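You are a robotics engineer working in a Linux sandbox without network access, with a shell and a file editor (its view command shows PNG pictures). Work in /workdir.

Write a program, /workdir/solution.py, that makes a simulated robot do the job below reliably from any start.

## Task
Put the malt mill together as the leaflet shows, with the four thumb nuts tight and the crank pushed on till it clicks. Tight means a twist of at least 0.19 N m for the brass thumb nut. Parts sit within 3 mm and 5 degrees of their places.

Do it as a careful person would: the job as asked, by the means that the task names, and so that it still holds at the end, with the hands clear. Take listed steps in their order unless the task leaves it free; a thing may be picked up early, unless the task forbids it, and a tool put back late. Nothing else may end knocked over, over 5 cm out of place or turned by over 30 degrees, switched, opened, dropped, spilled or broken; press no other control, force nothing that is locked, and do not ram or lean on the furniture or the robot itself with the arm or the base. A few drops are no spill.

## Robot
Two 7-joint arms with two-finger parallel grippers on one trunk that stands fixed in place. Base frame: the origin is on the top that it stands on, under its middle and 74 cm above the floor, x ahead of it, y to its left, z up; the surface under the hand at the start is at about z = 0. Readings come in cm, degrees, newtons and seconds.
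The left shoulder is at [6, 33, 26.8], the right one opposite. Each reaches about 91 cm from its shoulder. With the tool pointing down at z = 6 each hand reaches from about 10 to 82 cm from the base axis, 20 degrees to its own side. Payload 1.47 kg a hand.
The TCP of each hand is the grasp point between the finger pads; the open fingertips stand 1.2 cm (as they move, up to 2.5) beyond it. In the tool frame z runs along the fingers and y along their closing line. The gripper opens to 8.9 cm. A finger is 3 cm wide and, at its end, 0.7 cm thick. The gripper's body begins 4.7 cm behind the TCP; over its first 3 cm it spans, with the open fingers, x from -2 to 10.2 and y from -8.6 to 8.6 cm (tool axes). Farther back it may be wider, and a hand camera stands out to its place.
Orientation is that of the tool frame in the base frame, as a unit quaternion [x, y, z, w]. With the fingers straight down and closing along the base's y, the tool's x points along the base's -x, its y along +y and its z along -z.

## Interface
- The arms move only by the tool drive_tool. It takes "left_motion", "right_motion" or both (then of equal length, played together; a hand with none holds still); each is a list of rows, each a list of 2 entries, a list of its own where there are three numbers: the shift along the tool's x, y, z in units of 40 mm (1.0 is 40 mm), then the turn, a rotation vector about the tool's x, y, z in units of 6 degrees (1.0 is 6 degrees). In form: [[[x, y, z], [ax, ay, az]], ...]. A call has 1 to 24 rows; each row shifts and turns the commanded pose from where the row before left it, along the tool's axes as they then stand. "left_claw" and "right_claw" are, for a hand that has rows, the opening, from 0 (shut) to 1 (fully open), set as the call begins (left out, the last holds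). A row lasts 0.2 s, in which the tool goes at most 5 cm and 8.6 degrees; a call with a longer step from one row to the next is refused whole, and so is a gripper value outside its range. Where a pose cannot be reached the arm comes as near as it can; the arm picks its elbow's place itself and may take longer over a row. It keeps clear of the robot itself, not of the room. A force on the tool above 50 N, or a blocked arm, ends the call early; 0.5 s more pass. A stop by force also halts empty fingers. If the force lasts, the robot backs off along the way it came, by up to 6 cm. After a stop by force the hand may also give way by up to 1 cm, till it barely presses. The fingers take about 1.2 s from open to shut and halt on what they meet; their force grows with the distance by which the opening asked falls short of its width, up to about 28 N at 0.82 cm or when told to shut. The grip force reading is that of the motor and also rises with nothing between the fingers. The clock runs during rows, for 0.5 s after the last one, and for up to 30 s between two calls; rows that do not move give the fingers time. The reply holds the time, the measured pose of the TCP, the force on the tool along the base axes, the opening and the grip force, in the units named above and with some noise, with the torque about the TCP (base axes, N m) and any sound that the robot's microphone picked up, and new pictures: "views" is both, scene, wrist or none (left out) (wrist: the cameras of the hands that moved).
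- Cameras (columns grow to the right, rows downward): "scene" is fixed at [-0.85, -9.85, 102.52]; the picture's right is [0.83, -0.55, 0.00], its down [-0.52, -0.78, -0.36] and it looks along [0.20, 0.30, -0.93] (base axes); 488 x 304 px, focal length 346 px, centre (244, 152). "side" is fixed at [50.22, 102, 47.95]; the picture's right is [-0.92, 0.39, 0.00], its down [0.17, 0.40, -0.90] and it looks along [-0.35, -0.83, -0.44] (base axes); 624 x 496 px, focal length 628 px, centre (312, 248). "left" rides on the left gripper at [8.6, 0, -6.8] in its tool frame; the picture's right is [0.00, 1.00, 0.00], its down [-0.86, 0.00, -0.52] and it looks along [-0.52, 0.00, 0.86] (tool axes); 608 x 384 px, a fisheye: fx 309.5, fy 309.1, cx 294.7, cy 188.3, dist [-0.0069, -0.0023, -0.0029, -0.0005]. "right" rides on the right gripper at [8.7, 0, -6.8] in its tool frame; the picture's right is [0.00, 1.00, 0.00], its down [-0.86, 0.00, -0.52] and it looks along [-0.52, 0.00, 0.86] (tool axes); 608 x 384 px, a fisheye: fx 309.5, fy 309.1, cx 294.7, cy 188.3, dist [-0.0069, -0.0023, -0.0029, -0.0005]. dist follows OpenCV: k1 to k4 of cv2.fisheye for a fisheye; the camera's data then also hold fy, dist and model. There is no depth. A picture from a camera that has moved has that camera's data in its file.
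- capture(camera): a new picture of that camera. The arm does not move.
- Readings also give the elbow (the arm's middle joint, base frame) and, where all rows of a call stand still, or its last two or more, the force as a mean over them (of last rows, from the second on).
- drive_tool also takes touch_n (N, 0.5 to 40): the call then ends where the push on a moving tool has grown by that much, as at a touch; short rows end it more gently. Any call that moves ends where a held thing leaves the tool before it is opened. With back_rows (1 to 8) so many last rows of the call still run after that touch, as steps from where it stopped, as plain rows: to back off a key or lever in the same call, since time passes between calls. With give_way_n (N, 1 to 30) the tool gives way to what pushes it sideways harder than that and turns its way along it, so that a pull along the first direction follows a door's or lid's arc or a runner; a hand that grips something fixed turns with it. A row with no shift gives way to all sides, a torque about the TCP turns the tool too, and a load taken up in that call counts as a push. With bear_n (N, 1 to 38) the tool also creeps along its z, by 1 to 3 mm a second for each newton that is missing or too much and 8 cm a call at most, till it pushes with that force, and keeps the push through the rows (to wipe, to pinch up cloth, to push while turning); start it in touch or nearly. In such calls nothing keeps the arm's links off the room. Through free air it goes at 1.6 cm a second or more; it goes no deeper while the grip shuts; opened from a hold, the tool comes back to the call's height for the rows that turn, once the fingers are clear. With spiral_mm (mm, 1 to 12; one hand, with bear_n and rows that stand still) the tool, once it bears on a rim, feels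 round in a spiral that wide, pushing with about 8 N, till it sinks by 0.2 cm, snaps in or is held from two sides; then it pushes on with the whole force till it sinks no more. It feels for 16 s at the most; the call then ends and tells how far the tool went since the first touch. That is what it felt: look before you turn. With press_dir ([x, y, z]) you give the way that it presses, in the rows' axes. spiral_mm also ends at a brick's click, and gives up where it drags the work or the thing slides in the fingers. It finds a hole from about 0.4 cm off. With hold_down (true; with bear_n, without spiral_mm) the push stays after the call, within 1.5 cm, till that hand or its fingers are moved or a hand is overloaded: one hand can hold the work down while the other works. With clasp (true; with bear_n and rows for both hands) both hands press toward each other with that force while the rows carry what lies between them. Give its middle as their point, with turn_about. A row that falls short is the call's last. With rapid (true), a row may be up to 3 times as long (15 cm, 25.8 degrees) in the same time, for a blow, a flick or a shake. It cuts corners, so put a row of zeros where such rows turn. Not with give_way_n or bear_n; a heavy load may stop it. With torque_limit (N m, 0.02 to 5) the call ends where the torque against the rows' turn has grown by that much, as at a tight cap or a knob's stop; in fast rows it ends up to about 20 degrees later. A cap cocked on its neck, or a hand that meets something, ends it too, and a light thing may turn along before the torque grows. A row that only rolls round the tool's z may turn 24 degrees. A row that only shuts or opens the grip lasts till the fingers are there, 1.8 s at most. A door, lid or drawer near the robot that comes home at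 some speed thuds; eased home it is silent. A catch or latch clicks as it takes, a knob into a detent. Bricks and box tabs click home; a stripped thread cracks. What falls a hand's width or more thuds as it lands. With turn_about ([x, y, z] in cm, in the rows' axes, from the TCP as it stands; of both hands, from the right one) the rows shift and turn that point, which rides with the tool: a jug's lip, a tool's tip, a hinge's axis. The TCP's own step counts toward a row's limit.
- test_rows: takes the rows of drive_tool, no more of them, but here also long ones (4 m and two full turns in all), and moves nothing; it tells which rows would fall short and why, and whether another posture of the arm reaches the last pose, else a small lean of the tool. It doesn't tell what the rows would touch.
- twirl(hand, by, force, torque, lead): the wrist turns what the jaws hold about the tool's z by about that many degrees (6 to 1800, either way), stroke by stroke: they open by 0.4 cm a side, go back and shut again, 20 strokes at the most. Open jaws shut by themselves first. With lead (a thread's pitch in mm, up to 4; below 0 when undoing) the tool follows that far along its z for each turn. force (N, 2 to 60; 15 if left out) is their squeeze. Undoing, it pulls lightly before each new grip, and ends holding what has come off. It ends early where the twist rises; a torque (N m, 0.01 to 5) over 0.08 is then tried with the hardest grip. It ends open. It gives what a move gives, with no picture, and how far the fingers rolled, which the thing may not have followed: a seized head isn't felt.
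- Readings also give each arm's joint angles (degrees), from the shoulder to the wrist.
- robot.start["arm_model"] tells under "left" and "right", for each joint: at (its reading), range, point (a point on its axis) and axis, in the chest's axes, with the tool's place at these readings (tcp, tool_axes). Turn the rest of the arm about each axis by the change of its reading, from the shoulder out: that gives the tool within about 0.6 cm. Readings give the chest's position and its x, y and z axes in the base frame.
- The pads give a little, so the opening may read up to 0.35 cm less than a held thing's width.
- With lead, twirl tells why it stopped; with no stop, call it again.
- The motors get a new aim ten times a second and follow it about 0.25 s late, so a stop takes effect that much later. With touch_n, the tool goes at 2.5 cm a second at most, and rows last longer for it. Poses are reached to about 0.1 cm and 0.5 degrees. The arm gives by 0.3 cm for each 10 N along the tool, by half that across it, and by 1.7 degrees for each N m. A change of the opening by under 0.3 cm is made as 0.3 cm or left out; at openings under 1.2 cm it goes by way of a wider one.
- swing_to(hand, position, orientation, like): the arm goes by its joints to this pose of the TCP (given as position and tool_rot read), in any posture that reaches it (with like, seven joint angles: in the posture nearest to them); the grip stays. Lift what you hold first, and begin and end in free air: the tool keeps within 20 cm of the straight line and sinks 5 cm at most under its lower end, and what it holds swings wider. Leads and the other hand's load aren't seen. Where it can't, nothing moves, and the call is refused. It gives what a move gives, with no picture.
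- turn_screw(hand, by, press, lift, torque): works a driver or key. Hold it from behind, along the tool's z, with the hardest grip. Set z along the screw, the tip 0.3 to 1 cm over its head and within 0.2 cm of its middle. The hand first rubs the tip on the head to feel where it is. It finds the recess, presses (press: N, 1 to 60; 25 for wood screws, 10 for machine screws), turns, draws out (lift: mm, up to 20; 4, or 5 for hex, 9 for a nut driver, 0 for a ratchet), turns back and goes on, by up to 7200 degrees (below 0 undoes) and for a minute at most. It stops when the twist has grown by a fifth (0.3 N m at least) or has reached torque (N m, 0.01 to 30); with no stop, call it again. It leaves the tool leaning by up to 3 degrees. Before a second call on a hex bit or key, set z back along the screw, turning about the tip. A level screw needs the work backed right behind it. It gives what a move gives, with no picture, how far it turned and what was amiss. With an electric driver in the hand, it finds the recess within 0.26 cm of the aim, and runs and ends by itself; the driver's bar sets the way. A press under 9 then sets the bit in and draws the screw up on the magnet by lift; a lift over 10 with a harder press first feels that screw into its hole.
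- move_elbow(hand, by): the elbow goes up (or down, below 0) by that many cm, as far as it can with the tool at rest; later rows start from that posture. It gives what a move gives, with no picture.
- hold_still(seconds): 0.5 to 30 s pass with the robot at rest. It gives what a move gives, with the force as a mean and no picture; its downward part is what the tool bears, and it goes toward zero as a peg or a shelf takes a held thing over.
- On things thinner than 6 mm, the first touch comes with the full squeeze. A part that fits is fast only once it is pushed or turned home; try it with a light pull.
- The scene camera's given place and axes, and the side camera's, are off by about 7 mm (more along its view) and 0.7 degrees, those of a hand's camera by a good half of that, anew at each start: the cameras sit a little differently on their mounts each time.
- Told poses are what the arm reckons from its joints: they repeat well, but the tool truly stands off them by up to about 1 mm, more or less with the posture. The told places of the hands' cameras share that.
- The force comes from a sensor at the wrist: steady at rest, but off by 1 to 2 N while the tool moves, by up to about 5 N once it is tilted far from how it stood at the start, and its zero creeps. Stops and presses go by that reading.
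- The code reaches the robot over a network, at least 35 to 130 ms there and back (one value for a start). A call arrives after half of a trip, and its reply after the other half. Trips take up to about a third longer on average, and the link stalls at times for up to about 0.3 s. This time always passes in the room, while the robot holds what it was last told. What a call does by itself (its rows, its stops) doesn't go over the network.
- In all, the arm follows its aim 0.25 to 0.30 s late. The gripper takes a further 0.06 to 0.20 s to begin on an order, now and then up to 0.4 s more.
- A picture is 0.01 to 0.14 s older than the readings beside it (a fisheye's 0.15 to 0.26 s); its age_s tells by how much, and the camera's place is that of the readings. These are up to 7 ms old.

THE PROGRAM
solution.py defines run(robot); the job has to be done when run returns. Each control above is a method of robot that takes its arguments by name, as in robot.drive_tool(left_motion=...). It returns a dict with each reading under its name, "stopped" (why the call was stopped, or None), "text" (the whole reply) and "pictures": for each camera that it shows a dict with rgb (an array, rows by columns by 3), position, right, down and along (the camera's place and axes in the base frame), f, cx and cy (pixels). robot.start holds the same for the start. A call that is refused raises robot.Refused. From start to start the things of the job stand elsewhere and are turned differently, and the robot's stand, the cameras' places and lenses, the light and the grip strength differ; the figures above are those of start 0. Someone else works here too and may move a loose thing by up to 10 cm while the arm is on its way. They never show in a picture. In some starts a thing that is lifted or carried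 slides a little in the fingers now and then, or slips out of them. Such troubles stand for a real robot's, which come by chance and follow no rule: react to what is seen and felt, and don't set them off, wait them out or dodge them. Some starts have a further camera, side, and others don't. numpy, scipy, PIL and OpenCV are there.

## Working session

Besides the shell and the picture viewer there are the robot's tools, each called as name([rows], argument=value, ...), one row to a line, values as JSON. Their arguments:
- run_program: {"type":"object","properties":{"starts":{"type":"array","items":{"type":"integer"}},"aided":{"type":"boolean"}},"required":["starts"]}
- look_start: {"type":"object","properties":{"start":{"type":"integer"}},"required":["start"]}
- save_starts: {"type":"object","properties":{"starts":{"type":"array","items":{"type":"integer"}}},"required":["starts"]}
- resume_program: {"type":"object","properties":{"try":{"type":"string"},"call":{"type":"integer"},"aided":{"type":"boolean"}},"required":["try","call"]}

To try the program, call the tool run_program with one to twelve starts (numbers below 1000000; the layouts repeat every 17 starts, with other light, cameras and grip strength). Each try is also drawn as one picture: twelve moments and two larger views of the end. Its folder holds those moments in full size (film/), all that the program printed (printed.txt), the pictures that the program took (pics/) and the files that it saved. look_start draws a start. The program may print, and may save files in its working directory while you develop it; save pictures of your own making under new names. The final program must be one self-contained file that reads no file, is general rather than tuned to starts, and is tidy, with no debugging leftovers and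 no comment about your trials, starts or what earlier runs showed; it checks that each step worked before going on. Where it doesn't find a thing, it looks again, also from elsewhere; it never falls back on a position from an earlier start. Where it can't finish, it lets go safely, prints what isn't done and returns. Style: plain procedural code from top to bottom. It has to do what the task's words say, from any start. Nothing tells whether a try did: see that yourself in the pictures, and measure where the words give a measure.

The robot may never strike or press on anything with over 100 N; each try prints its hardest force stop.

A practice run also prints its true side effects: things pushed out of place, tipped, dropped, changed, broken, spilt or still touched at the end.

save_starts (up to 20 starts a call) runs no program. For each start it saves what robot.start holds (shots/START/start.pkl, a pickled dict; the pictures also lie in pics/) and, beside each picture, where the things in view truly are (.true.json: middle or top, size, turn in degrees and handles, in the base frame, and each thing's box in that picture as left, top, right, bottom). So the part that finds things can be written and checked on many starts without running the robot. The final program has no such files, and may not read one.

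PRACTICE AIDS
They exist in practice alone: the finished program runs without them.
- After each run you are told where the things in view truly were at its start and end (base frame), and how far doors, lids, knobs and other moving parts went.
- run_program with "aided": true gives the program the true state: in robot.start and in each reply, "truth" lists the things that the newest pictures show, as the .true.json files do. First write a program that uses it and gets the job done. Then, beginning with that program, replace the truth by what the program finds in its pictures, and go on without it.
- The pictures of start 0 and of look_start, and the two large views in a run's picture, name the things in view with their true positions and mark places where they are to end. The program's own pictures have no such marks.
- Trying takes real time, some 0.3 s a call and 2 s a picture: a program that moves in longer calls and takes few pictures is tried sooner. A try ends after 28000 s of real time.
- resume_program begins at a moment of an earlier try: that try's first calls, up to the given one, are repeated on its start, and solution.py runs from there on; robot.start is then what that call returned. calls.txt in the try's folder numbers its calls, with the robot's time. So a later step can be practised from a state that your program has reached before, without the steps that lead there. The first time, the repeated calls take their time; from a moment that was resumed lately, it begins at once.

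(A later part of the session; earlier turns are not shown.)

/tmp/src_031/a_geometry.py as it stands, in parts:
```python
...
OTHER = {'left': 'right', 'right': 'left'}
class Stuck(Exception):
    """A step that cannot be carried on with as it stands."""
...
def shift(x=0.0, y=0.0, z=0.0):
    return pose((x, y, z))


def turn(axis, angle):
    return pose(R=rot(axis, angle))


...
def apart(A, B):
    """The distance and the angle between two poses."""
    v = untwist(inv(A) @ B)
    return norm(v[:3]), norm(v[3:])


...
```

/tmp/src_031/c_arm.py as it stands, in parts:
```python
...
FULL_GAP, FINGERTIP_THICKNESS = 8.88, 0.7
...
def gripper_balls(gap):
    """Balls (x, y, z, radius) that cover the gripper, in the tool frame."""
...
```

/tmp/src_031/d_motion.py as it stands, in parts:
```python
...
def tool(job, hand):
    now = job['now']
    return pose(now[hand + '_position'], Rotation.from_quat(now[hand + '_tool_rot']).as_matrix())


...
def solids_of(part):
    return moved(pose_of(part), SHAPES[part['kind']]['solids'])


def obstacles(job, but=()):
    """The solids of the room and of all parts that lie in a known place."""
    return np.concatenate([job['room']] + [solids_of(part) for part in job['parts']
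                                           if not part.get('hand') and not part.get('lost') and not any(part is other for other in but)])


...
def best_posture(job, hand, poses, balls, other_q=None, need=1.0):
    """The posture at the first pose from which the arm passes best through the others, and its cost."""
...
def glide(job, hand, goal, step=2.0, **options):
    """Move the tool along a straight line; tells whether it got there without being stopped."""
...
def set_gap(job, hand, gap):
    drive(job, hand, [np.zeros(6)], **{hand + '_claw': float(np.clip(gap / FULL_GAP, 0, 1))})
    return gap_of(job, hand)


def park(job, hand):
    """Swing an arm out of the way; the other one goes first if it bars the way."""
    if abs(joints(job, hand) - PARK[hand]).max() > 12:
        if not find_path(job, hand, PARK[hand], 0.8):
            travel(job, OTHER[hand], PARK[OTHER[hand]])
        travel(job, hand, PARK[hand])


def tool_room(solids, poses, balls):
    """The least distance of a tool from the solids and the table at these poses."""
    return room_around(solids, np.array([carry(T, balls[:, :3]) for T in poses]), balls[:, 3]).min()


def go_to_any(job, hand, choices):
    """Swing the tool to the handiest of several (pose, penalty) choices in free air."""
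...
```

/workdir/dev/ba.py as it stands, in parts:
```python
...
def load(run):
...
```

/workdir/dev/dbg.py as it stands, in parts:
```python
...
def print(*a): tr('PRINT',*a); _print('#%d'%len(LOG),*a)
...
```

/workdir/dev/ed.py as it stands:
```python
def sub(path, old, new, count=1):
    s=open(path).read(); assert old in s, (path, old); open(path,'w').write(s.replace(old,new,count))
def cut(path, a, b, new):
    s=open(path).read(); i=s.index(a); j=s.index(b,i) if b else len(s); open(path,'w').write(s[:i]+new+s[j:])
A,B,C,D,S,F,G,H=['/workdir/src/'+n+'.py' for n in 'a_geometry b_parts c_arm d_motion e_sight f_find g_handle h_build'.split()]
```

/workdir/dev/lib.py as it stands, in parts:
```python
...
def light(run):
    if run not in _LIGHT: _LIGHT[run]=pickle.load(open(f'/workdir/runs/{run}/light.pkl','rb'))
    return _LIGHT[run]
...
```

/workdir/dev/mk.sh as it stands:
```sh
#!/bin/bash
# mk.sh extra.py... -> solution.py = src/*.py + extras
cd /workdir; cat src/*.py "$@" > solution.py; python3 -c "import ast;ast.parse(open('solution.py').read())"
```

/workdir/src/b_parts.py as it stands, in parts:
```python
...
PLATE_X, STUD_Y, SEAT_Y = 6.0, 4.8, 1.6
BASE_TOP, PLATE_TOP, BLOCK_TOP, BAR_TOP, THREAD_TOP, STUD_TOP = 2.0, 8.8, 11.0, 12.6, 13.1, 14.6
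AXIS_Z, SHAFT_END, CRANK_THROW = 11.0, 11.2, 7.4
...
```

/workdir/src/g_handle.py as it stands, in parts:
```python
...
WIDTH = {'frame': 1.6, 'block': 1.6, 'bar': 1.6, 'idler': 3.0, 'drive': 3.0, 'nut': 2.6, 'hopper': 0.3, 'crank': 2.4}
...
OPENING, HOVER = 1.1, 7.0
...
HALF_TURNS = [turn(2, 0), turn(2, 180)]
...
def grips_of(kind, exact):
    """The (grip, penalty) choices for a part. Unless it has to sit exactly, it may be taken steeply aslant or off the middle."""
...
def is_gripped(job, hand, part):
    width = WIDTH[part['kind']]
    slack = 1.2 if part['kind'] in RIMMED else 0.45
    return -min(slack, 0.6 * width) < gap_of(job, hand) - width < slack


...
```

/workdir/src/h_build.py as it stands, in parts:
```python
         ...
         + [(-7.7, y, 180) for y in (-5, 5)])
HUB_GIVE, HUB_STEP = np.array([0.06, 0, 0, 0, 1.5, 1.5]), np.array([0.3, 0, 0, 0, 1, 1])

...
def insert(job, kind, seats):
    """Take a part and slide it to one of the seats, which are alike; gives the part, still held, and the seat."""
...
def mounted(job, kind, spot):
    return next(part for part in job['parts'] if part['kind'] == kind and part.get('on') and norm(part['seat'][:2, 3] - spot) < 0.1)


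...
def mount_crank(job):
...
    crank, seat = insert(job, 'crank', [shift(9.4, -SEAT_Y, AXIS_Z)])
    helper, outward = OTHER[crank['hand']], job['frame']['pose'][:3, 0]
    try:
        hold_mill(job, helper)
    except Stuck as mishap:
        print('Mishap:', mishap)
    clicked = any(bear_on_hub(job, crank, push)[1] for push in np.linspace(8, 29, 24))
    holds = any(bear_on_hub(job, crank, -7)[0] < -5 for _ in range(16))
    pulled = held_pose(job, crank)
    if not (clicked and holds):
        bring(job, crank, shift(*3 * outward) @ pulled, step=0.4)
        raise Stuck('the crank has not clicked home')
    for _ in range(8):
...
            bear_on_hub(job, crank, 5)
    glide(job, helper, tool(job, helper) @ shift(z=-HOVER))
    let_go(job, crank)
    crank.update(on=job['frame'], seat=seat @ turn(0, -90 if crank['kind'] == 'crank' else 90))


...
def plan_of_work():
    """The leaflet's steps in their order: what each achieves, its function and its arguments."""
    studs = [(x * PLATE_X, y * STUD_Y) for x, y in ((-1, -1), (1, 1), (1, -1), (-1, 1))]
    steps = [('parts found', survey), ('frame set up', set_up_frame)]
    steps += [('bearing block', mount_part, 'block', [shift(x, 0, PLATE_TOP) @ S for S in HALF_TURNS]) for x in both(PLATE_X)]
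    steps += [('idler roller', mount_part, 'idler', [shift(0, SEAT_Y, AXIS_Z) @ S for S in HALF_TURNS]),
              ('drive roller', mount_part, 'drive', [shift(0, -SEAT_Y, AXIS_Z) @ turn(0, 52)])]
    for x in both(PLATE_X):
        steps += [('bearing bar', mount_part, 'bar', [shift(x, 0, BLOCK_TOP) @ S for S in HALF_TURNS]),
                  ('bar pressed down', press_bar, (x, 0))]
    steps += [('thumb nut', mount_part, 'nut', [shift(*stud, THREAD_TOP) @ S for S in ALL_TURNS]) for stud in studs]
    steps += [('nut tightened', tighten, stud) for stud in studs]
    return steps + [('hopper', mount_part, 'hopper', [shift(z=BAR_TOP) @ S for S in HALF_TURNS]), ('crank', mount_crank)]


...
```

View /workdir/v/a.png

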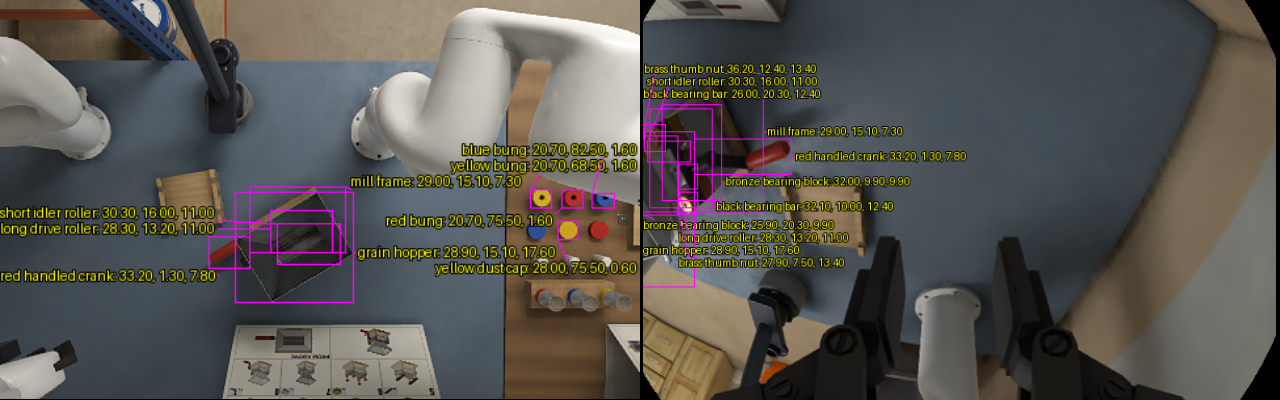

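```bash
cd /workdir && cat > /tmp/e.py <<'EOF'
exec(open('/workdir/dev/ed.py').read())
sub(H,"HUB_GIVE, HUB_STEP =","CRANK_SEAT = shift(9.4, -SEAT_Y, AXIS_Z)\nHUB_GIVE, HUB_STEP =")
sub(H,"""    crank, seat = insert(job, 'crank', [shift(9.4, -SEAT_Y, AXIS_Z)])
    helper, outward = OTHER[crank['hand']], job['frame']['pose'][:3, 0]
""","""    crank, _ = insert(job, 'crank', [CRANK_SEAT])
    helper, outward = OTHER[crank['hand']], job['frame']['pose'][:3, 0]
""")
sub(H,"""    crank.update(on=job['frame'], seat=seat @ turn(0, -90 if crank['kind'] == 'crank' else 90))
""","""    crank.update({'kind': 'crank', 'on': job['frame'], 'seat': CRANK_SEAT @ turn(0, -90), 'fitted by': OTHER[helper]})


def hang_crank(job):
    \"\"\"Close the fingers on the crank's handle at its lowest point, which leaves the crank at rest and hanging straight down.\"\"\"
    crank = mounted(job, 'crank', CRANK_SEAT[:2, 3])
    hand, below = crank['fitted by'], job['frame']['pose'] @ shift(0, -CRANK_THROW, 0.4 - CRANK_THROW) @ CRANK_SEAT
    park(job, OTHER[hand])
    set_gap(job, hand, FULL_GAP)
    poses = [below @ hold for hold, _ in grips_of('crank', exact=True)]
    go_to_any(job, hand, [(T @ shift(z=-HOVER), 0) for T in poses])
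    T = min(poses, key=lambda T: apart(tool(job, hand), T)[1])
    glide(job, hand, T, step=0.5, touch_n=8)
    set_gap(job, hand, 0)
    if not is_gripped(job, hand, crank):
        raise Stuck("the crank's handle is not between the fingers")
    set_gap(job, hand, WIDTH['crank'] + OPENING)
    glide(job, hand, T @ shift(z=-HOVER))
""")
sub(H,"""    return steps + [('hopper', mount_part, 'hopper', [shift(z=BAR_TOP) @ S for S in HALF_TURNS]), ('crank', mount_crank)]""",
"""    steps += [('hopper', mount_part, 'hopper', [shift(z=BAR_TOP) @ S for S in HALF_TURNS])]
    return steps + [('crank', mount_crank), ('crank left hanging down', hang_crank)]""")
EOF
python3 /tmp/e.py; dev/mk.sh; python3 dev/lint.py; cat dev/fakeall.sh; cat > /tmp/t.py <<'EOF'
# clearance of the hang step in the recorded end states
import glob,pickle
src=''.join(open(f).read() for f in sorted(glob.glob('/workdir/src/*.py'))); exec(src)
for d in sorted(glob.glob('/workdir/runs/02[67]_*')+glob.glob('/workdir/runs/031_*')):
    e=pickle.load(open(d+'/light.pkl','rb'))[-1]; job=e['job']; job.update(now=e['now'],frame=job['parts'][0])
    crank=next(p for p in job['parts'] if p['name']=='crank'); below = job['frame']['pose'] @ shift(0, -CRANK_THROW, 0.4 - CRANK_THROW) @ CRANK_SEAT
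    out=[]
    for hold,_ in grips_of('crank',True):
        T=below@hold; way=[T@shift(z=-k) for k in (7,3.5,0)]; b=gripper_balls(FULL_GAP)
        out.append('hover %.1f way %.1f hub %.1f shut %.1f cost %.0f'%(tool_room(obstacles(job),way[:1],b),tool_room(obstacles(job,[crank]),way,b),tool_room(solids_of(crank)[[0,2]],way,b),tool_room(obstacles(job,[crank]),way[2:],gripper_balls(2.4)),best_posture(job,'right',way,b)[1]))
    print(d[-12:],' | '.join(out))
EOF
python3 /tmp/t.py
```

```text
unused ['run'] twice []
long lines Counter({130: 43, 140: 2}) 1996
#!/bin/bash
export OMP_NUM_THREADS=1; cd /workdir; python3 dev/p6.py 0 1 2 3 4 5 6 7 8 > /tmp/a.txt 2>&1 & python3 dev/p6.py 9 10 11 12 13 14 15 16 > /tmp/b.txt 2>&1; wait; cat /tmp/a.txt /tmp/b.txt | grep -v "put together" | grep -v "^  File" | cut -c1-130 | sed 's/^#[0-9]* //' | uniq -c
026_start213 hover 4.9 way 2.2 hub 2.4 shut 2.8 cost 5 | hover 4.8 way 1.8 hub 2.8 shut 1.8 cost 7
026_start216 hover 4.9 way 2.9 hub 2.4 shut 2.9 cost 5 | hover 4.8 way 1.8 hub 2.8 shut 1.8 cost 7
026_start217 hover 4.9 way 2.1 hub 2.4 shut 1.4 cost 5 | hover 4.8 way 1.8 hub 2.8 shut 1.5 cost 7
026_start218 hover 4.9 way 2.1 hub 2.4 shut 0.8 cost 6 | hover 4.8 way 1.8 hub 2.8 shut 0.6 cost 7
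027_start206 hover 4.9 way 2.9 hub 2.4 shut 2.9 cost 7 | hover 4.8 way 1.8 hub 2.8 shut 1.8 cost 8
027_start207 hover 4.9 way 2.4 hub 2.4 shut 2.9 cost 5 | hover 4.8 way 1.8 hub 2.8 shut 1.8 cost 7
027_start209 hover 4.9 way 2.1 hub 2.4 shut 2.9 cost 5 | hover 4.8 way 1.8 hub 2.8 shut 1.8 cost 7
027_start210 hover 4.9 way 2.9 hub 2.4 shut 2.9 cost 5 | hover 4.8 way 1.8 hub 2.8 shut 1.8 cost 7
027_start211 hover 4.9 way 2.4 hub 2.4 shut 2.9 cost 7 | hover 4.8 way 1.8 hub 2.8 shut 1.8 cost 8
027_start219 hover 4.9 way 2.9 hub 2.4 shut 2.9 cost 18 | hover 4.8 way 1.8 hub 2.8 shut 1.8 cost 44
027_start220 hover 4.9 way 2.9 hub 2.4 shut 2.9 cost 6 | hover 4.8 way 1.8 hub 2.8 shut 1.8 cost 9
027_start221 hover 4.9 way 2.2 hub 2.4 shut 2.9 cost 6 | hover 4.8 way 1.8 hub 2.8 shut 1.8 cost 7
031_start222 hover 4.9 way 2.1 hub 2.4 shut 1.9 cost 5 | hover 4.8 way 1.8 hub 2.8 shut 1.7 cost 7
031_start225 hover 4.9 way 2.9 hub 2.4 shut 2.9 cost 5 | hover 4.8 way 1.8 hub 2.8 shut 1.8 cost 7
031_start229 hover 4.9 way 2.9 hub 2.4 shut 2.9 cost 6 | hover 4.8 way 1.8 hub 2.8 shut 1.8 cost 8
031_start231 hover 4.9 way 2.9 hub 2.4 shut 2.9 cost 5 | hover 4.8 way 1.8 hub 2.8 shut 1.8 cost 6
031_start232 hover 4.9 way 2.9 hub 2.4 shut 2.9 cost 6 | hover 4.8 way 1.8 hub 2.8 shut 1.8 cost 7
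031_start233 hover 4.9 way 2.9 hub 2.4 shut 2.9 cost 5 | hover 4.8 way 1.8 hub 2.8 shut 1.8 cost 7
031_start234 hover 4.9 way 2.1 hub 2.4 shut 1.8 cost 5 | hover 4.8 way 1.8 hub 2.8 shut 1.7 cost 7
031_start235 hover 4.9 way 2.1 hub 2.4 shut 0.8 cost 5 | hover 4.8 way 1.8 hub 2.8 shut 0.6 cost 7
```

```bash
cd /workdir && ls && diff -r /tmp/src_031 src | head -120
```

```text
dev
fake
pics
runs
shots
solution.py
src
start0
v
diff -r /tmp/src_031/h_build.py src/h_build.py
7a8
> CRANK_SEAT = shift(9.4, -SEAT_Y, AXIS_Z)
217c218
<     crank, seat = insert(job, 'crank', [shift(9.4, -SEAT_Y, AXIS_Z)])
---
>     crank, _ = insert(job, 'crank', [CRANK_SEAT])
234c235,252
<     crank.update(on=job['frame'], seat=seat @ turn(0, -90 if crank['kind'] == 'crank' else 90))
---
>     crank.update({'kind': 'crank', 'on': job['frame'], 'seat': CRANK_SEAT @ turn(0, -90), 'fitted by': OTHER[helper]})
> 
> 
> def hang_crank(job):
>     """Close the fingers on the crank's handle at its lowest point, which leaves the crank at rest and hanging straight down."""
>     crank = mounted(job, 'crank', CRANK_SEAT[:2, 3])
>     hand, below = crank['fitted by'], job['frame']['pose'] @ shift(0, -CRANK_THROW, 0.4 - CRANK_THROW) @ CRANK_SEAT
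>     park(job, OTHER[hand])
>     set_gap(job, hand, FULL_GAP)
>     poses = [below @ hold for hold, _ in grips_of('crank', exact=True)]
>     go_to_any(job, hand, [(T @ shift(z=-HOVER), 0) for T in poses])
>     T = min(poses, key=lambda T: apart(tool(job, hand), T)[1])
>     glide(job, hand, T, step=0.5, touch_n=8)
>     set_gap(job, hand, 0)
>     if not is_gripped(job, hand, crank):
>         raise Stuck("the crank's handle is not between the fingers")
>     set_gap(job, hand, WIDTH['crank'] + OPENING)
>     glide(job, hand, T @ shift(z=-HOVER))
286c304,305
<     return steps + [('hopper', mount_part, 'hopper', [shift(z=BAR_TOP) @ S for S in HALF_TURNS]), ('crank', mount_crank)]
---
>     steps += [('hopper', mount_part, 'hopper', [shift(z=BAR_TOP) @ S for S in HALF_TURNS])]
>     return steps + [('crank', mount_crank), ('crank left hanging down', hang_crank)]
```

```bash
cd /workdir && cat dev/mk.sh && cat dev/dbg.py && cat src/h_build.py
```

```text
#!/bin/bash
# mk.sh extra.py... -> solution.py = src/*.py + extras
cd /workdir; cat src/*.py "$@" > solution.py; python3 -c "import ast;ast.parse(open('solution.py').read())"


import pickle, time, sys, traceback, copy
np.set_printoptions(precision=2, suppress=True, linewidth=200)
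LOG=[]; JOB={}; TRACE=[]
def tr(*a):
    n=JOB['job']['now'].get('t',0) if JOB else 0
    TRACE.append('%4d %5.0f '%(len(LOG),n)+' '.join(('%.2f'%x if isinstance(x,(float,np.floating)) else str(x)) for x in a))
    if len(TRACE)%20==0: open('trace.txt','w').write('\n'.join(TRACE)+'\n')
def force_on(job,hand): return np.array(job['now'][hand+'_contact_force'])
def who(k=2): return sys._getframe(k).f_code.co_name
_call=call
def call(job, control, **a):
    t0=time.time(); JOB['job']=job
    if job['now']['t']>2000: raise RuntimeError('dev time cap')
    try: r=_call(job, control, **a)
    except job['robot'].Refused as e:
        tr('REFUSED',control,str(e)[:80],'from',np.round(joints(job,a.get('hand','left'))),'to',np.round(a.get('like',0)),np.round(a.get('position',0))); raise
    LOG.append(dict(control=control,args=a,reply=r,now=job['now'],real=time.time()-t0,job=copy.deepcopy({k:v for k,v in job.items() if k not in ('robot','now')})))
    h=a.get('hand') or ('left' if 'left_motion' in a else 'right')
    if r.get('stopped'): tr('  STOP',r['stopped'][:110],'F',r[h+'_contact_force'],'T',r[h+'_ft_torque'])
    for l in r['text'].split('\n'):
        if l.strip() and not l.startswith(('left_','right_','t:','chest','taken','left joints','right joints','stopped')) and control not in('capture','test_rows'): tr('  text:',l[:300])
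    if control=='test_rows' and 'fall short' in r['text']: tr('  test:',r['text'][:200])
    return r
def wrapped(name,after):
    f=globals()[name]
    def g(*a,**k):
        t0=time.process_time(); c=who(); r=f(*a,**k); after(c,time.process_time()-t0,r,*a,**k); return r
    globals()[name]=g
wrapped('match',lambda c,t,r,job,view,part,**k: c in('search','belief','<listcomp>','label_side') or (c=='review' and r[0]>0.4) or tr('  match',c,part['kind'],r[0],r[1],*(['off',untwist(inv(job['frame']['pose'])@part['pose'])] if c=='mount_part' else [part['pose'][:3,3],'%.1f'%yaw_of(part['pose'])])))
wrapped('search',lambda c,t,r,job,view,part,*a: tr('  search',part['kind'],r,untwist(part['in hand']@JOB['grip']) if part.get('hand') else part['pose'][:3,3]))
wrapped('belief',lambda c,t,r,job,views,part: c=='survey' and tr('  belief',part['kind'],r))
wrapped('label_side',lambda c,t,r,*a: tr('  label',r))
wrapped('find',lambda c,t,r,job,views,kind,*a: tr('  find',c,kind,*[('LOST' if p.get('lost') else p['pose'][:2,3]) for p in job['parts'] if p['kind']==kind and not p.get('on')]))
wrapped('choose_work_place',lambda c,t,r,job: tr('  work place',r[:2,3],'%.0f'%yaw_of(r),'%.1fs'%t))
def _plan(c,t,r,job,part,*a,**k):
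    if c!='can_take': tr('  plan',c,part['kind'],part['pose'][:2,3],r and (r['hand'],round(r['cost']),'pitch %.0f'%np.degrees(np.arccos(-r['grip'][2,2].clip(-1,1))),r['way'][-1][:2,3].round(1)),'%.1fs'%t)
wrapped('plan_move',_plan)
def _took(c,t,r,job,part,plan): JOB['grip']=plan['grip']; tr('  took',part['kind'],plan['hand'],gap_of(job,plan['hand']),job['now'][plan['hand']+'_grip_force'])
wrapped('take',_took)
def _ins(c,t,r,job,*a):
    p,seat=r; h=p['hand']; tr('  inserted',untwist(inv(seat)@inv(job['frame']['pose'])@held_pose(job,p)),'F',job['frame']['pose'][:3,:3].T@force_on(job,h),'T',job['now'][h+'_ft_torque'])
wrapped('insert',_ins)
wrapped('roll',lambda c,t,r,job,hand,angle,*a,**k: angle>0 and tr('  roll',angle,'F',r[hand+'_contact_force'],'T',r[hand+'_ft_torque'],'q7',joints(job,hand)[6],'z',tool(job,hand)[2,3],'gap',gap_of(job,hand)))
wrapped('find_path',lambda c,t,r,job,hand,goal,m: (t>1 or m<3) and tr('  path',hand,m,r and len(r),'%.1fs'%t))
wrapped('identify',lambda c,t,r,job,views,part,area: tr('  identify',len(views),part['kind'],r,part['pose'][:3,3],'%.0f'%yaw_of(part['pose']),'%.1fs'%t))
wrapped('glide',lambda c,t,r,job,hand,goal,**k: c=='press_bar' and k and tr('  pressed z',tool(job,hand)[2,3]-goal[2,3]-0.4))
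wrapped('load_on_hub',lambda c,t,r,job,crank: tr('  load',r[0],carry(inv(job['frame']['pose']),r[1][:3,3]),gap_of(job,crank['hand'])))
wrapped('hold_mill',lambda c,t,r,job,hand: tr('  hold',hand,force_on(job,hand),carry(inv(job['frame']['pose']),tool(job,hand)[:3,3]),'%.1fs'%t))
wrapped('twist_on',lambda c,t,r,job,hand: tr('  twisted',r))
_persist=persist
def persist(job,step,*a):
    JOB['job']=job; tr('STEP',step.__name__,a[0] if a else ''); JOB.setdefault('steps',[]).append(len(LOG))
    r=_persist(job,step,*a)
    if step is survey: tr('  mount',*[untwist(inv(MOUNT)@job['mount'][h]) for h in HANDS],'mat end',job.get('mat end'))
    return r
_print=print
def print(*a): tr('PRINT',*a); _print('#%d'%len(LOG),*a)
_run=run
def run(robot):
    try: _run(robot)
    except Exception: _print(traceback.format_exc()[-1500:]); tr(traceback.format_exc())
    finally:
        open('trace.txt','w').write('\n'.join(TRACE)+'\n'); pickle.dump(LOG,open('log.pkl','wb'))
# ---------------------------------------------------------------- building the mill

UPWARD, OUTWARD = np.array([0, 0, 1.0]), np.array([1.0, 0, 0])
SLIPS = combinations(np.arange(-1.5, 1.51, 0.15), [0], np.arange(-0.6, 1.1, 0.2), [0], np.arange(-21, 22, 3), [0])
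LEAST_TWIST, MOST_TWIST, STROKE, NUT_OPEN = 0.26, 0.34, 258, 3.6
HOLDS = ([(x, 6.4 * side, 90 * side + aside) for x in (-3, 0, 3) for side in SIDES for aside in (-25, 25)]
         + [(-7.7, y, 180) for y in (-5, 5)])
CRANK_SEAT = shift(9.4, -SEAT_Y, AXIS_Z)
HUB_GIVE, HUB_STEP = np.array([0.06, 0, 0, 0, 1.5, 1.5]), np.array([0.3, 0, 0, 0, 1, 1])

# For each kind: the way back from its seat, how far back it is lined up, how far back it may be let go, and the touch force.
FITTING = {'block': (UPWARD, 6.6, 0, 8), 'idler': (UPWARD, 5, 0, 8), 'drive': (UPWARD, 5, 0, 8), 'bar': (UPWARD, 4.4, 1.4, 8),
           'nut': (UPWARD, 2.3, 0.1, 4), 'hopper': (UPWARD, 2.4, 0, 4), 'crank': (OUTWARD, 2.8, 0.2, 4)}


def sight_frame(job, view):
    """Correct the frame's pose by a picture."""
    frame = job['frame']
    before = frame['pose'] = level(frame, frame['pose'])
    refine(job, [view], [(frame, LYING)], blurs=(5, 3, 1.8, 1.1, 0.8))
    if match(job, view, frame)[0] < FAIR_MATCH:
        frame.update(pose=before, lost=True)
        raise Stuck('the frame is not where it was')


def line_up(job, part, place):
    """Bring a held part to a pose in the mill's frame, by pictures that show both."""
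    wobble = 3 if part['name'] in ('hopper', 'crank') else 0.4
    for _ in range(5):
        view = look(job, part['hand'])
        if search(job, view, part, (0.3, 0.04, 0.1, wobble, 3, 0.4), SLIPS) < FAIR_MATCH:
            raise Stuck(f"the {part['kind']} is not clearly seen between the fingers")
        sight_frame(job, view)
        goal = job['frame']['pose'] @ place
        distance, angle = apart(held_pose(job, part), goal)
        if not bring(job, part, goal, step=0.5, touch_n=6):
            raise Stuck(f"the {part['kind']} cannot be lined up")
        part['unloaded'] = job['now']
        if distance < 0.2 and angle < 1.5:
            return


def insert(job, kind, seats):
    """Take a part and slide it to one of the seats, which are alike; gives the part, still held, and the seat."""
    frame, (back, start, end, force) = job['frame'], FITTING[kind]
    ways = [[frame['pose'] @ shift(*back * distance) @ seat for distance in (start + 3, end)] for seat in seats]
    part, plan = plan_fitting(job, kind, ways)
    seat = next(seat for seat, way in zip(seats, ways) if way is plan['way'])
    take(job, part, plan)
    lift_and_carry(job, part, plan['to'])
    hand = plan['hand']

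    def slide_home():
        glide(job, hand, frame['pose'] @ shift(*back * (end - 0.3)) @ seat @ inv(part['in hand']), step=0.4, touch_n=force)
        return back @ (inv(frame['pose']) @ held_pose(job, part) - seat)[:3, 3] < end + 0.4 or not is_gripped(job, hand, part)

    def feel_round():
        ahead = -back @ (inv(tool(job, hand)) @ frame['pose'])[:3, :3].T
        drive(job, hand, [np.zeros(6)], bear_n=force + 1, spiral_mm=4, press_dir=ahead.tolist())
        return back @ (inv(frame['pose']) @ held_pose(job, part) - seat)[:3, 3] < end + 0.4 or slide_home()

    for _ in range(3):
        line_up(job, part, shift(*back * start) @ seat)
        if slide_home() or feel_round():
            return part, seat
        bring(job, part, frame['pose'] @ shift(*back * (start + 1)) @ seat)
    raise Stuck(f'the {kind} does not go onto its seat')


def mount_part(job, kind, seats):
    """Put a part on the mill and see that it stays there."""
    part, seat = insert(job, kind, seats)
    hand = part['hand']
    let_go(job, part)
    for again in (False, True):
        part['pose'] = job['frame']['pose'] @ seat
        views = pictures_of(job, hand, [(part['pose'][:3, 3], range(0, 360, 45))], (24, 30)) if again else [look(job, hand)]
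        refine(job, views, [(part, (0.1, 0.1, 0.2, 1, 1, 1))])
        if views and match(job, views[0], part)[0] > 0.3:
            part.update({'on': job['frame'], 'seat': seat, 'fitted by': hand})
            return
    lose(part)
    raise Stuck(f'the {kind} is not seen on its seat')


def mounted(job, kind, spot):
    return next(part for part in job['parts'] if part['kind'] == kind and part.get('on') and norm(part['seat'][:2, 3] - spot) < 0.1)


def point_at(job, hand, point):
    """Swing the shut fingers above a point of the mill, their flats facing along the rollers; gives the tool pose with the tips on it."""
    poses = [job['frame']['pose'] @ shift(*point) @ turn(2, yaw) @ DOWN @ shift(z=-fingertip(0)) for yaw in (90, 270)]
    go_to_any(job, hand, [(shift(z=5) @ T, 0) for T in poses])
    return min(poses, key=lambda T: apart(tool(job, hand), T)[1])


def centre_rollers(job, hand, side, beyond):
    """Push the shaft ends on one side of the mill in to their places, or a little beyond."""
    inward = -side * job['frame']['pose'][:3, 0]
    for y, end in ((2.2, 8.8), (-2.2, SHAFT_END if side > 0 else 8.8)):
        T = point_at(job, hand, (side * (end + FINGERTIP_THICKNESS + 0.8), y, AXIS_Z - 0.5))
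        if glide(job, hand, T, step=0.5, touch_n=6):
            glide(job, hand, shift(*inward * (0.8 + beyond)) @ T, step=0.15, touch_n=12)
            glide(job, hand, T)
        glide(job, hand, shift(z=5) @ T)


def press_bar(job, spot):
    """Press a bar down beside its pin until it is felt to lie on its block. It stays high where a roller's barrel is under it."""
    hand = mounted(job, 'bar', spot)['fitted by']
    park(job, OTHER[hand])
    set_gap(job, hand, 0)
    for attempt, y in enumerate((2.4, -2.4, 2.4)):
        if attempt:
            centre_rollers(job, hand, np.sign(spot[0]), 0.15 * (attempt - 1))
        T = point_at(job, hand, (spot[0], y, BAR_TOP))
        glide(job, hand, shift(z=-0.4) @ T, step=0.4, touch_n=6)
        height = tool(job, hand)[2, 3] - T[2, 3]
        glide(job, hand, shift(z=5) @ T)
        if abs(height) < 0.25:
            return
    raise Stuck('a bar does not lie on its block')


def roll(job, hand, angle, gap, sink, **options):
    """Set the fingers, move a little along the tool's z and roll about it."""
    count = int(abs(angle) / 23.5) + 1
    rows = [np.zeros(6), np.eye(6)[2] * sink] + [np.eye(6)[5] * angle / count] * count
    return drive(job, hand, rows, **{hand + '_claw': gap / FULL_GAP}, **options)


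def wind_back(job, hand, sink=0.0):
    """With open fingers, roll the wrist back so far that it has room for a whole stroke."""
    roll(job, hand, -140 - joints(job, hand)[6] * JOINT_SIGN[hand][6], NUT_OPEN, sink)


def twist_on(job, hand):
    """Grip a nut and turn it on in small steps, till the twist is ample or the pads slide; gives the greatest twist in N m."""
    unloaded, greatest = job['now'][hand + '_ft_torque'][2], 0
    set_gap(job, hand, 0)
    for step in range(18):
        greatest = max(greatest, drive(job, hand, [np.eye(6)[5] * 4])[hand + '_ft_torque'][2] - unloaded)
        if greatest > MOST_TWIST or (step > 5 and greatest < 0.08):
            break
    set_gap(job, hand, NUT_OPEN)
    return greatest


def tighten(job, spot):
    """Spin a nut down its stud, then twist it tight."""
    nut = mounted(job, 'nut', spot)
    hand, height = nut['fitted by'], BAR_TOP + 0.85 + fingertip(WIDTH['nut'])

    def round_nut(rise):
        return shift(*carry(job['frame']['pose'], (*spot, height + rise))) @ turn(2, yaw_of(tool(job, hand)) + 180) @ DOWN

    park(job, OTHER[hand])
    go_to_any(job, hand, [(round_nut(5) @ S, 0) for S in ALL_TURNS])
    wind_back(job, hand)
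    sight_frame(job, look(job, hand))
    if not glide(job, hand, round_nut(0), step=0.5, touch_n=6):
        raise Stuck('the fingers cannot get round a nut')
    for _ in range(20):
        stopped = roll(job, hand, STROKE, 0, 0.13, torque_limit=0.07)['stopped']
        if not is_gripped(job, hand, nut):
            raise Stuck('a nut is not between the fingers')
        wind_back(job, hand, -0.13)
        glide(job, hand, round_nut(0))
        if stopped:
            if twist_on(job, hand) > LEAST_TWIST:
                glide(job, hand, round_nut(HOVER))
                nut['seat'] = shift(*spot, BAR_TOP)
                return
            wind_back(job, hand)
            glide(job, hand, round_nut(0))
    raise Stuck('a nut has not come tight')


def hold_mill(job, hand):
    """Press the shut fingers on the frame's base so that the mill stands fast."""
    set_gap(job, hand, 0)
    balls, solids, choices = tool_balls(job, hand), obstacles(job), []
    for (x, y, outward), lean, spin in itertools.product(HOLDS, (25, 35, 50), range(0, 360, 90)):
        tips = job['frame']['pose'] @ shift(x, y, BASE_TOP + 1.8) @ turn(2, outward) @ turn(1, lean)
        T = tips @ DOWN @ turn(2, spin) @ shift(z=-fingertip(0))
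        way = [T @ shift(z=-HOVER), T, shift(z=-0.5) @ T]
        if tool_room(solids, way, balls) > 0.2:
            choices.append((*best_posture(job, hand, way, balls), T))
    posture, _, T = min(choices, key=lambda choice: choice[1], default=[None] * 3)
    if posture is None:
        raise Stuck(f'the {hand} arm cannot hold the mill')
    travel(job, hand, posture)
    glide(job, hand, T, step=0.5, touch_n=6)
    drive(job, hand, [np.zeros(6)] * 12, bear_n=18, press_dir=(-T[2, :3]).tolist(), hold_down=True)


def load_on_hub(job, crank):
    """The force and moment that the crank meets at its hub, in the mill's axes, and the hub's pose in these axes."""
    hand = crank['hand']
    hub = pose(carry(held_pose(job, crank), (0.9, 0, 0)), job['frame']['pose'][:3, :3])
    force, torque = [np.subtract(job['now'][hand + key], crank['unloaded'][hand + key]) for key in ('_contact_force', '_ft_torque')]
    moment = torque + np.cross(tool(job, hand)[:3, 3] - hub[:3, 3], force) / 100
    return np.r_[force @ hub[:3, :3], moment @ hub[:3, :3]], hub


def bear_on_hub(job, crank, push):
    """Step towards a push along the shaft, giving way to what would cock the hub; gives the push reached and whether it clicked."""
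    load, hub = load_on_hub(job, crank)
    step = np.clip((load - np.eye(6)[0] * push) * HUB_GIVE, -HUB_STEP, HUB_STEP)
    seen = inv(tool(job, crank['hand'])) @ hub
    heard = drive(job, crank['hand'], [untwist(seen @ twist(step) @ inv(seen))])['text']
    check_grip(job, crank)
    return load_on_hub(job, crank)[0][0], 'snap' in heard


def mount_crank(job):
    """Push the crank onto the drive shaft until it clicks, try it with a light pull, and slide the roller back to its middle."""
    crank, _ = insert(job, 'crank', [CRANK_SEAT])
    helper, outward = OTHER[crank['hand']], job['frame']['pose'][:3, 0]
    try:
        hold_mill(job, helper)
    except Stuck as mishap:
        print('Mishap:', mishap)
    clicked = any(bear_on_hub(job, crank, push)[1] for push in np.linspace(8, 29, 24))
    holds = any(bear_on_hub(job, crank, -7)[0] < -5 for _ in range(16))
    pulled = held_pose(job, crank)
    if not (clicked and holds):
        bring(job, crank, shift(*3 * outward) @ pulled, step=0.4)
        raise Stuck('the crank has not clicked home')
    for _ in range(8):
        if outward @ (pulled - held_pose(job, crank))[:3, 3] < 0.3:
            bear_on_hub(job, crank, 5)
    glide(job, helper, tool(job, helper) @ shift(z=-HOVER))
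    let_go(job, crank)
    crank.update({'kind': 'crank', 'on': job['frame'], 'seat': CRANK_SEAT @ turn(0, -90), 'fitted by': OTHER[helper]})


def hang_crank(job):
    """Close the fingers on the crank's handle at its lowest point, which leaves the crank at rest and hanging straight down."""
    crank = mounted(job, 'crank', CRANK_SEAT[:2, 3])
    hand, below = crank['fitted by'], job['frame']['pose'] @ shift(0, -CRANK_THROW, 0.4 - CRANK_THROW) @ CRANK_SEAT
    park(job, OTHER[hand])
    set_gap(job, hand, FULL_GAP)
    poses = [below @ hold for hold, _ in grips_of('crank', exact=True)]
    go_to_any(job, hand, [(T @ shift(z=-HOVER), 0) for T in poses])
    T = min(poses, key=lambda T: apart(tool(job, hand), T)[1])
    glide(job, hand, T, step=0.5, touch_n=8)
    set_gap(job, hand, 0)
    if not is_gripped(job, hand, crank):
        raise Stuck("the crank's handle is not between the fingers")
    set_gap(job, hand, WIDTH['crank'] + OPENING)
    glide(job, hand, T @ shift(z=-HOVER))


# ---------------------------------------------------------------- the whole job

def free_hands(job):
    """Lay back whatever a hand still holds, and bring the hands into free air."""
    for hand in HANDS:
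        part = held_by(job, hand)
        if part:
            set_gap(job, hand, 0)
            if not is_gripped(job, hand, part):
                part['pose'] = level(part, held_pose(job, part))
                lose(part)
            elif part is job['frame']:
                set_down(job, part, level(part, held_pose(job, part)))
            else:
                travel(job, hand, part['taken from'])
                set_down(job, part, part['pose'])
        if tool(job, hand)[2, 3] < 16 or tool_room(obstacles(job), [tool(job, hand)], tool_balls(job, hand)) < 2:
            set_gap(job, hand, gap_of(job, hand) + OPENING)
            glide(job, hand, tool(job, hand) @ shift(z=-HOVER))


def persist(job, step, *arguments):
    """Do a step, putting things right after each mishap; tells whether it was done."""
    for attempt in range(8):
        try:
            if attempt:
                place = min((tool(job, hand)[:3, 3] for hand in HANDS), key=lambda place: place[2])
                free_hands(job)
            if attempt and step is not survey:
                seek(job, place[:2])
            step(job, *arguments)
            return True
        except (Stuck, job['robot'].Refused) as mishap:
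            print('Mishap:', mishap)
    return False


def plan_of_work():
    """The leaflet's steps in their order: what each achieves, its function and its arguments."""
    studs = [(x * PLATE_X, y * STUD_Y) for x, y in ((-1, -1), (1, 1), (1, -1), (-1, 1))]
    steps = [('parts found', survey), ('frame set up', set_up_frame)]
    steps += [('bearing block', mount_part, 'block', [shift(x, 0, PLATE_TOP) @ S for S in HALF_TURNS]) for x in both(PLATE_X)]
    steps += [('idler roller', mount_part, 'idler', [shift(0, SEAT_Y, AXIS_Z) @ S for S in HALF_TURNS]),
              ('drive roller', mount_part, 'drive', [shift(0, -SEAT_Y, AXIS_Z) @ turn(0, 52)])]
    for x in both(PLATE_X):
        steps += [('bearing bar', mount_part, 'bar', [shift(x, 0, BLOCK_TOP) @ S for S in HALF_TURNS]),
                  ('bar pressed down', press_bar, (x, 0))]
    steps += [('thumb nut', mount_part, 'nut', [shift(*stud, THREAD_TOP) @ S for S in ALL_TURNS]) for stud in studs]
    steps += [('nut tightened', tighten, stud) for stud in studs]
    steps += [('hopper', mount_part, 'hopper', [shift(z=BAR_TOP) @ S for S in HALF_TURNS])]
    return steps + [('crank', mount_crank), ('crank left hanging down', hang_crank)]


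def withdraw(job):
    free_hands(job)
    for hand in HANDS:
        park(job, hand)


def run(robot):
    kinds = ['frame', 'leaflet', 'hopper', 'drive', 'idler', 'cradle', 'crank'] + ['block', 'bar'] * 2 + ['nut'] * 4
    parts = [{'name': kind, 'kind': kind, 'lost': True, 'pose': shift(*TABLE.mean(0)), 'spread': LYING,
              'searches': 0, 'tried grips': [], 'tried places': []} for kind in kinds]
    job = {'robot': robot, 'now': robot.start, 'room': np.concatenate([ROOM, UNSEEN]), 'parts': parts, 'frame': parts[0]}
    steps = plan_of_work()
    while steps and persist(job, *steps[0][1:]):
        steps.pop(0)
    try:
        withdraw(job)
    except (Stuck, robot.Refused) as mishap:
        print('Mishap:', mishap)
    print('Not done: ' + ', '.join(step[0] for step in steps) if steps else 'The mill is put together.')
```

```bash
cd /workdir && dev/mk.sh dev/dbg.py && echo built
```

```text
built
```

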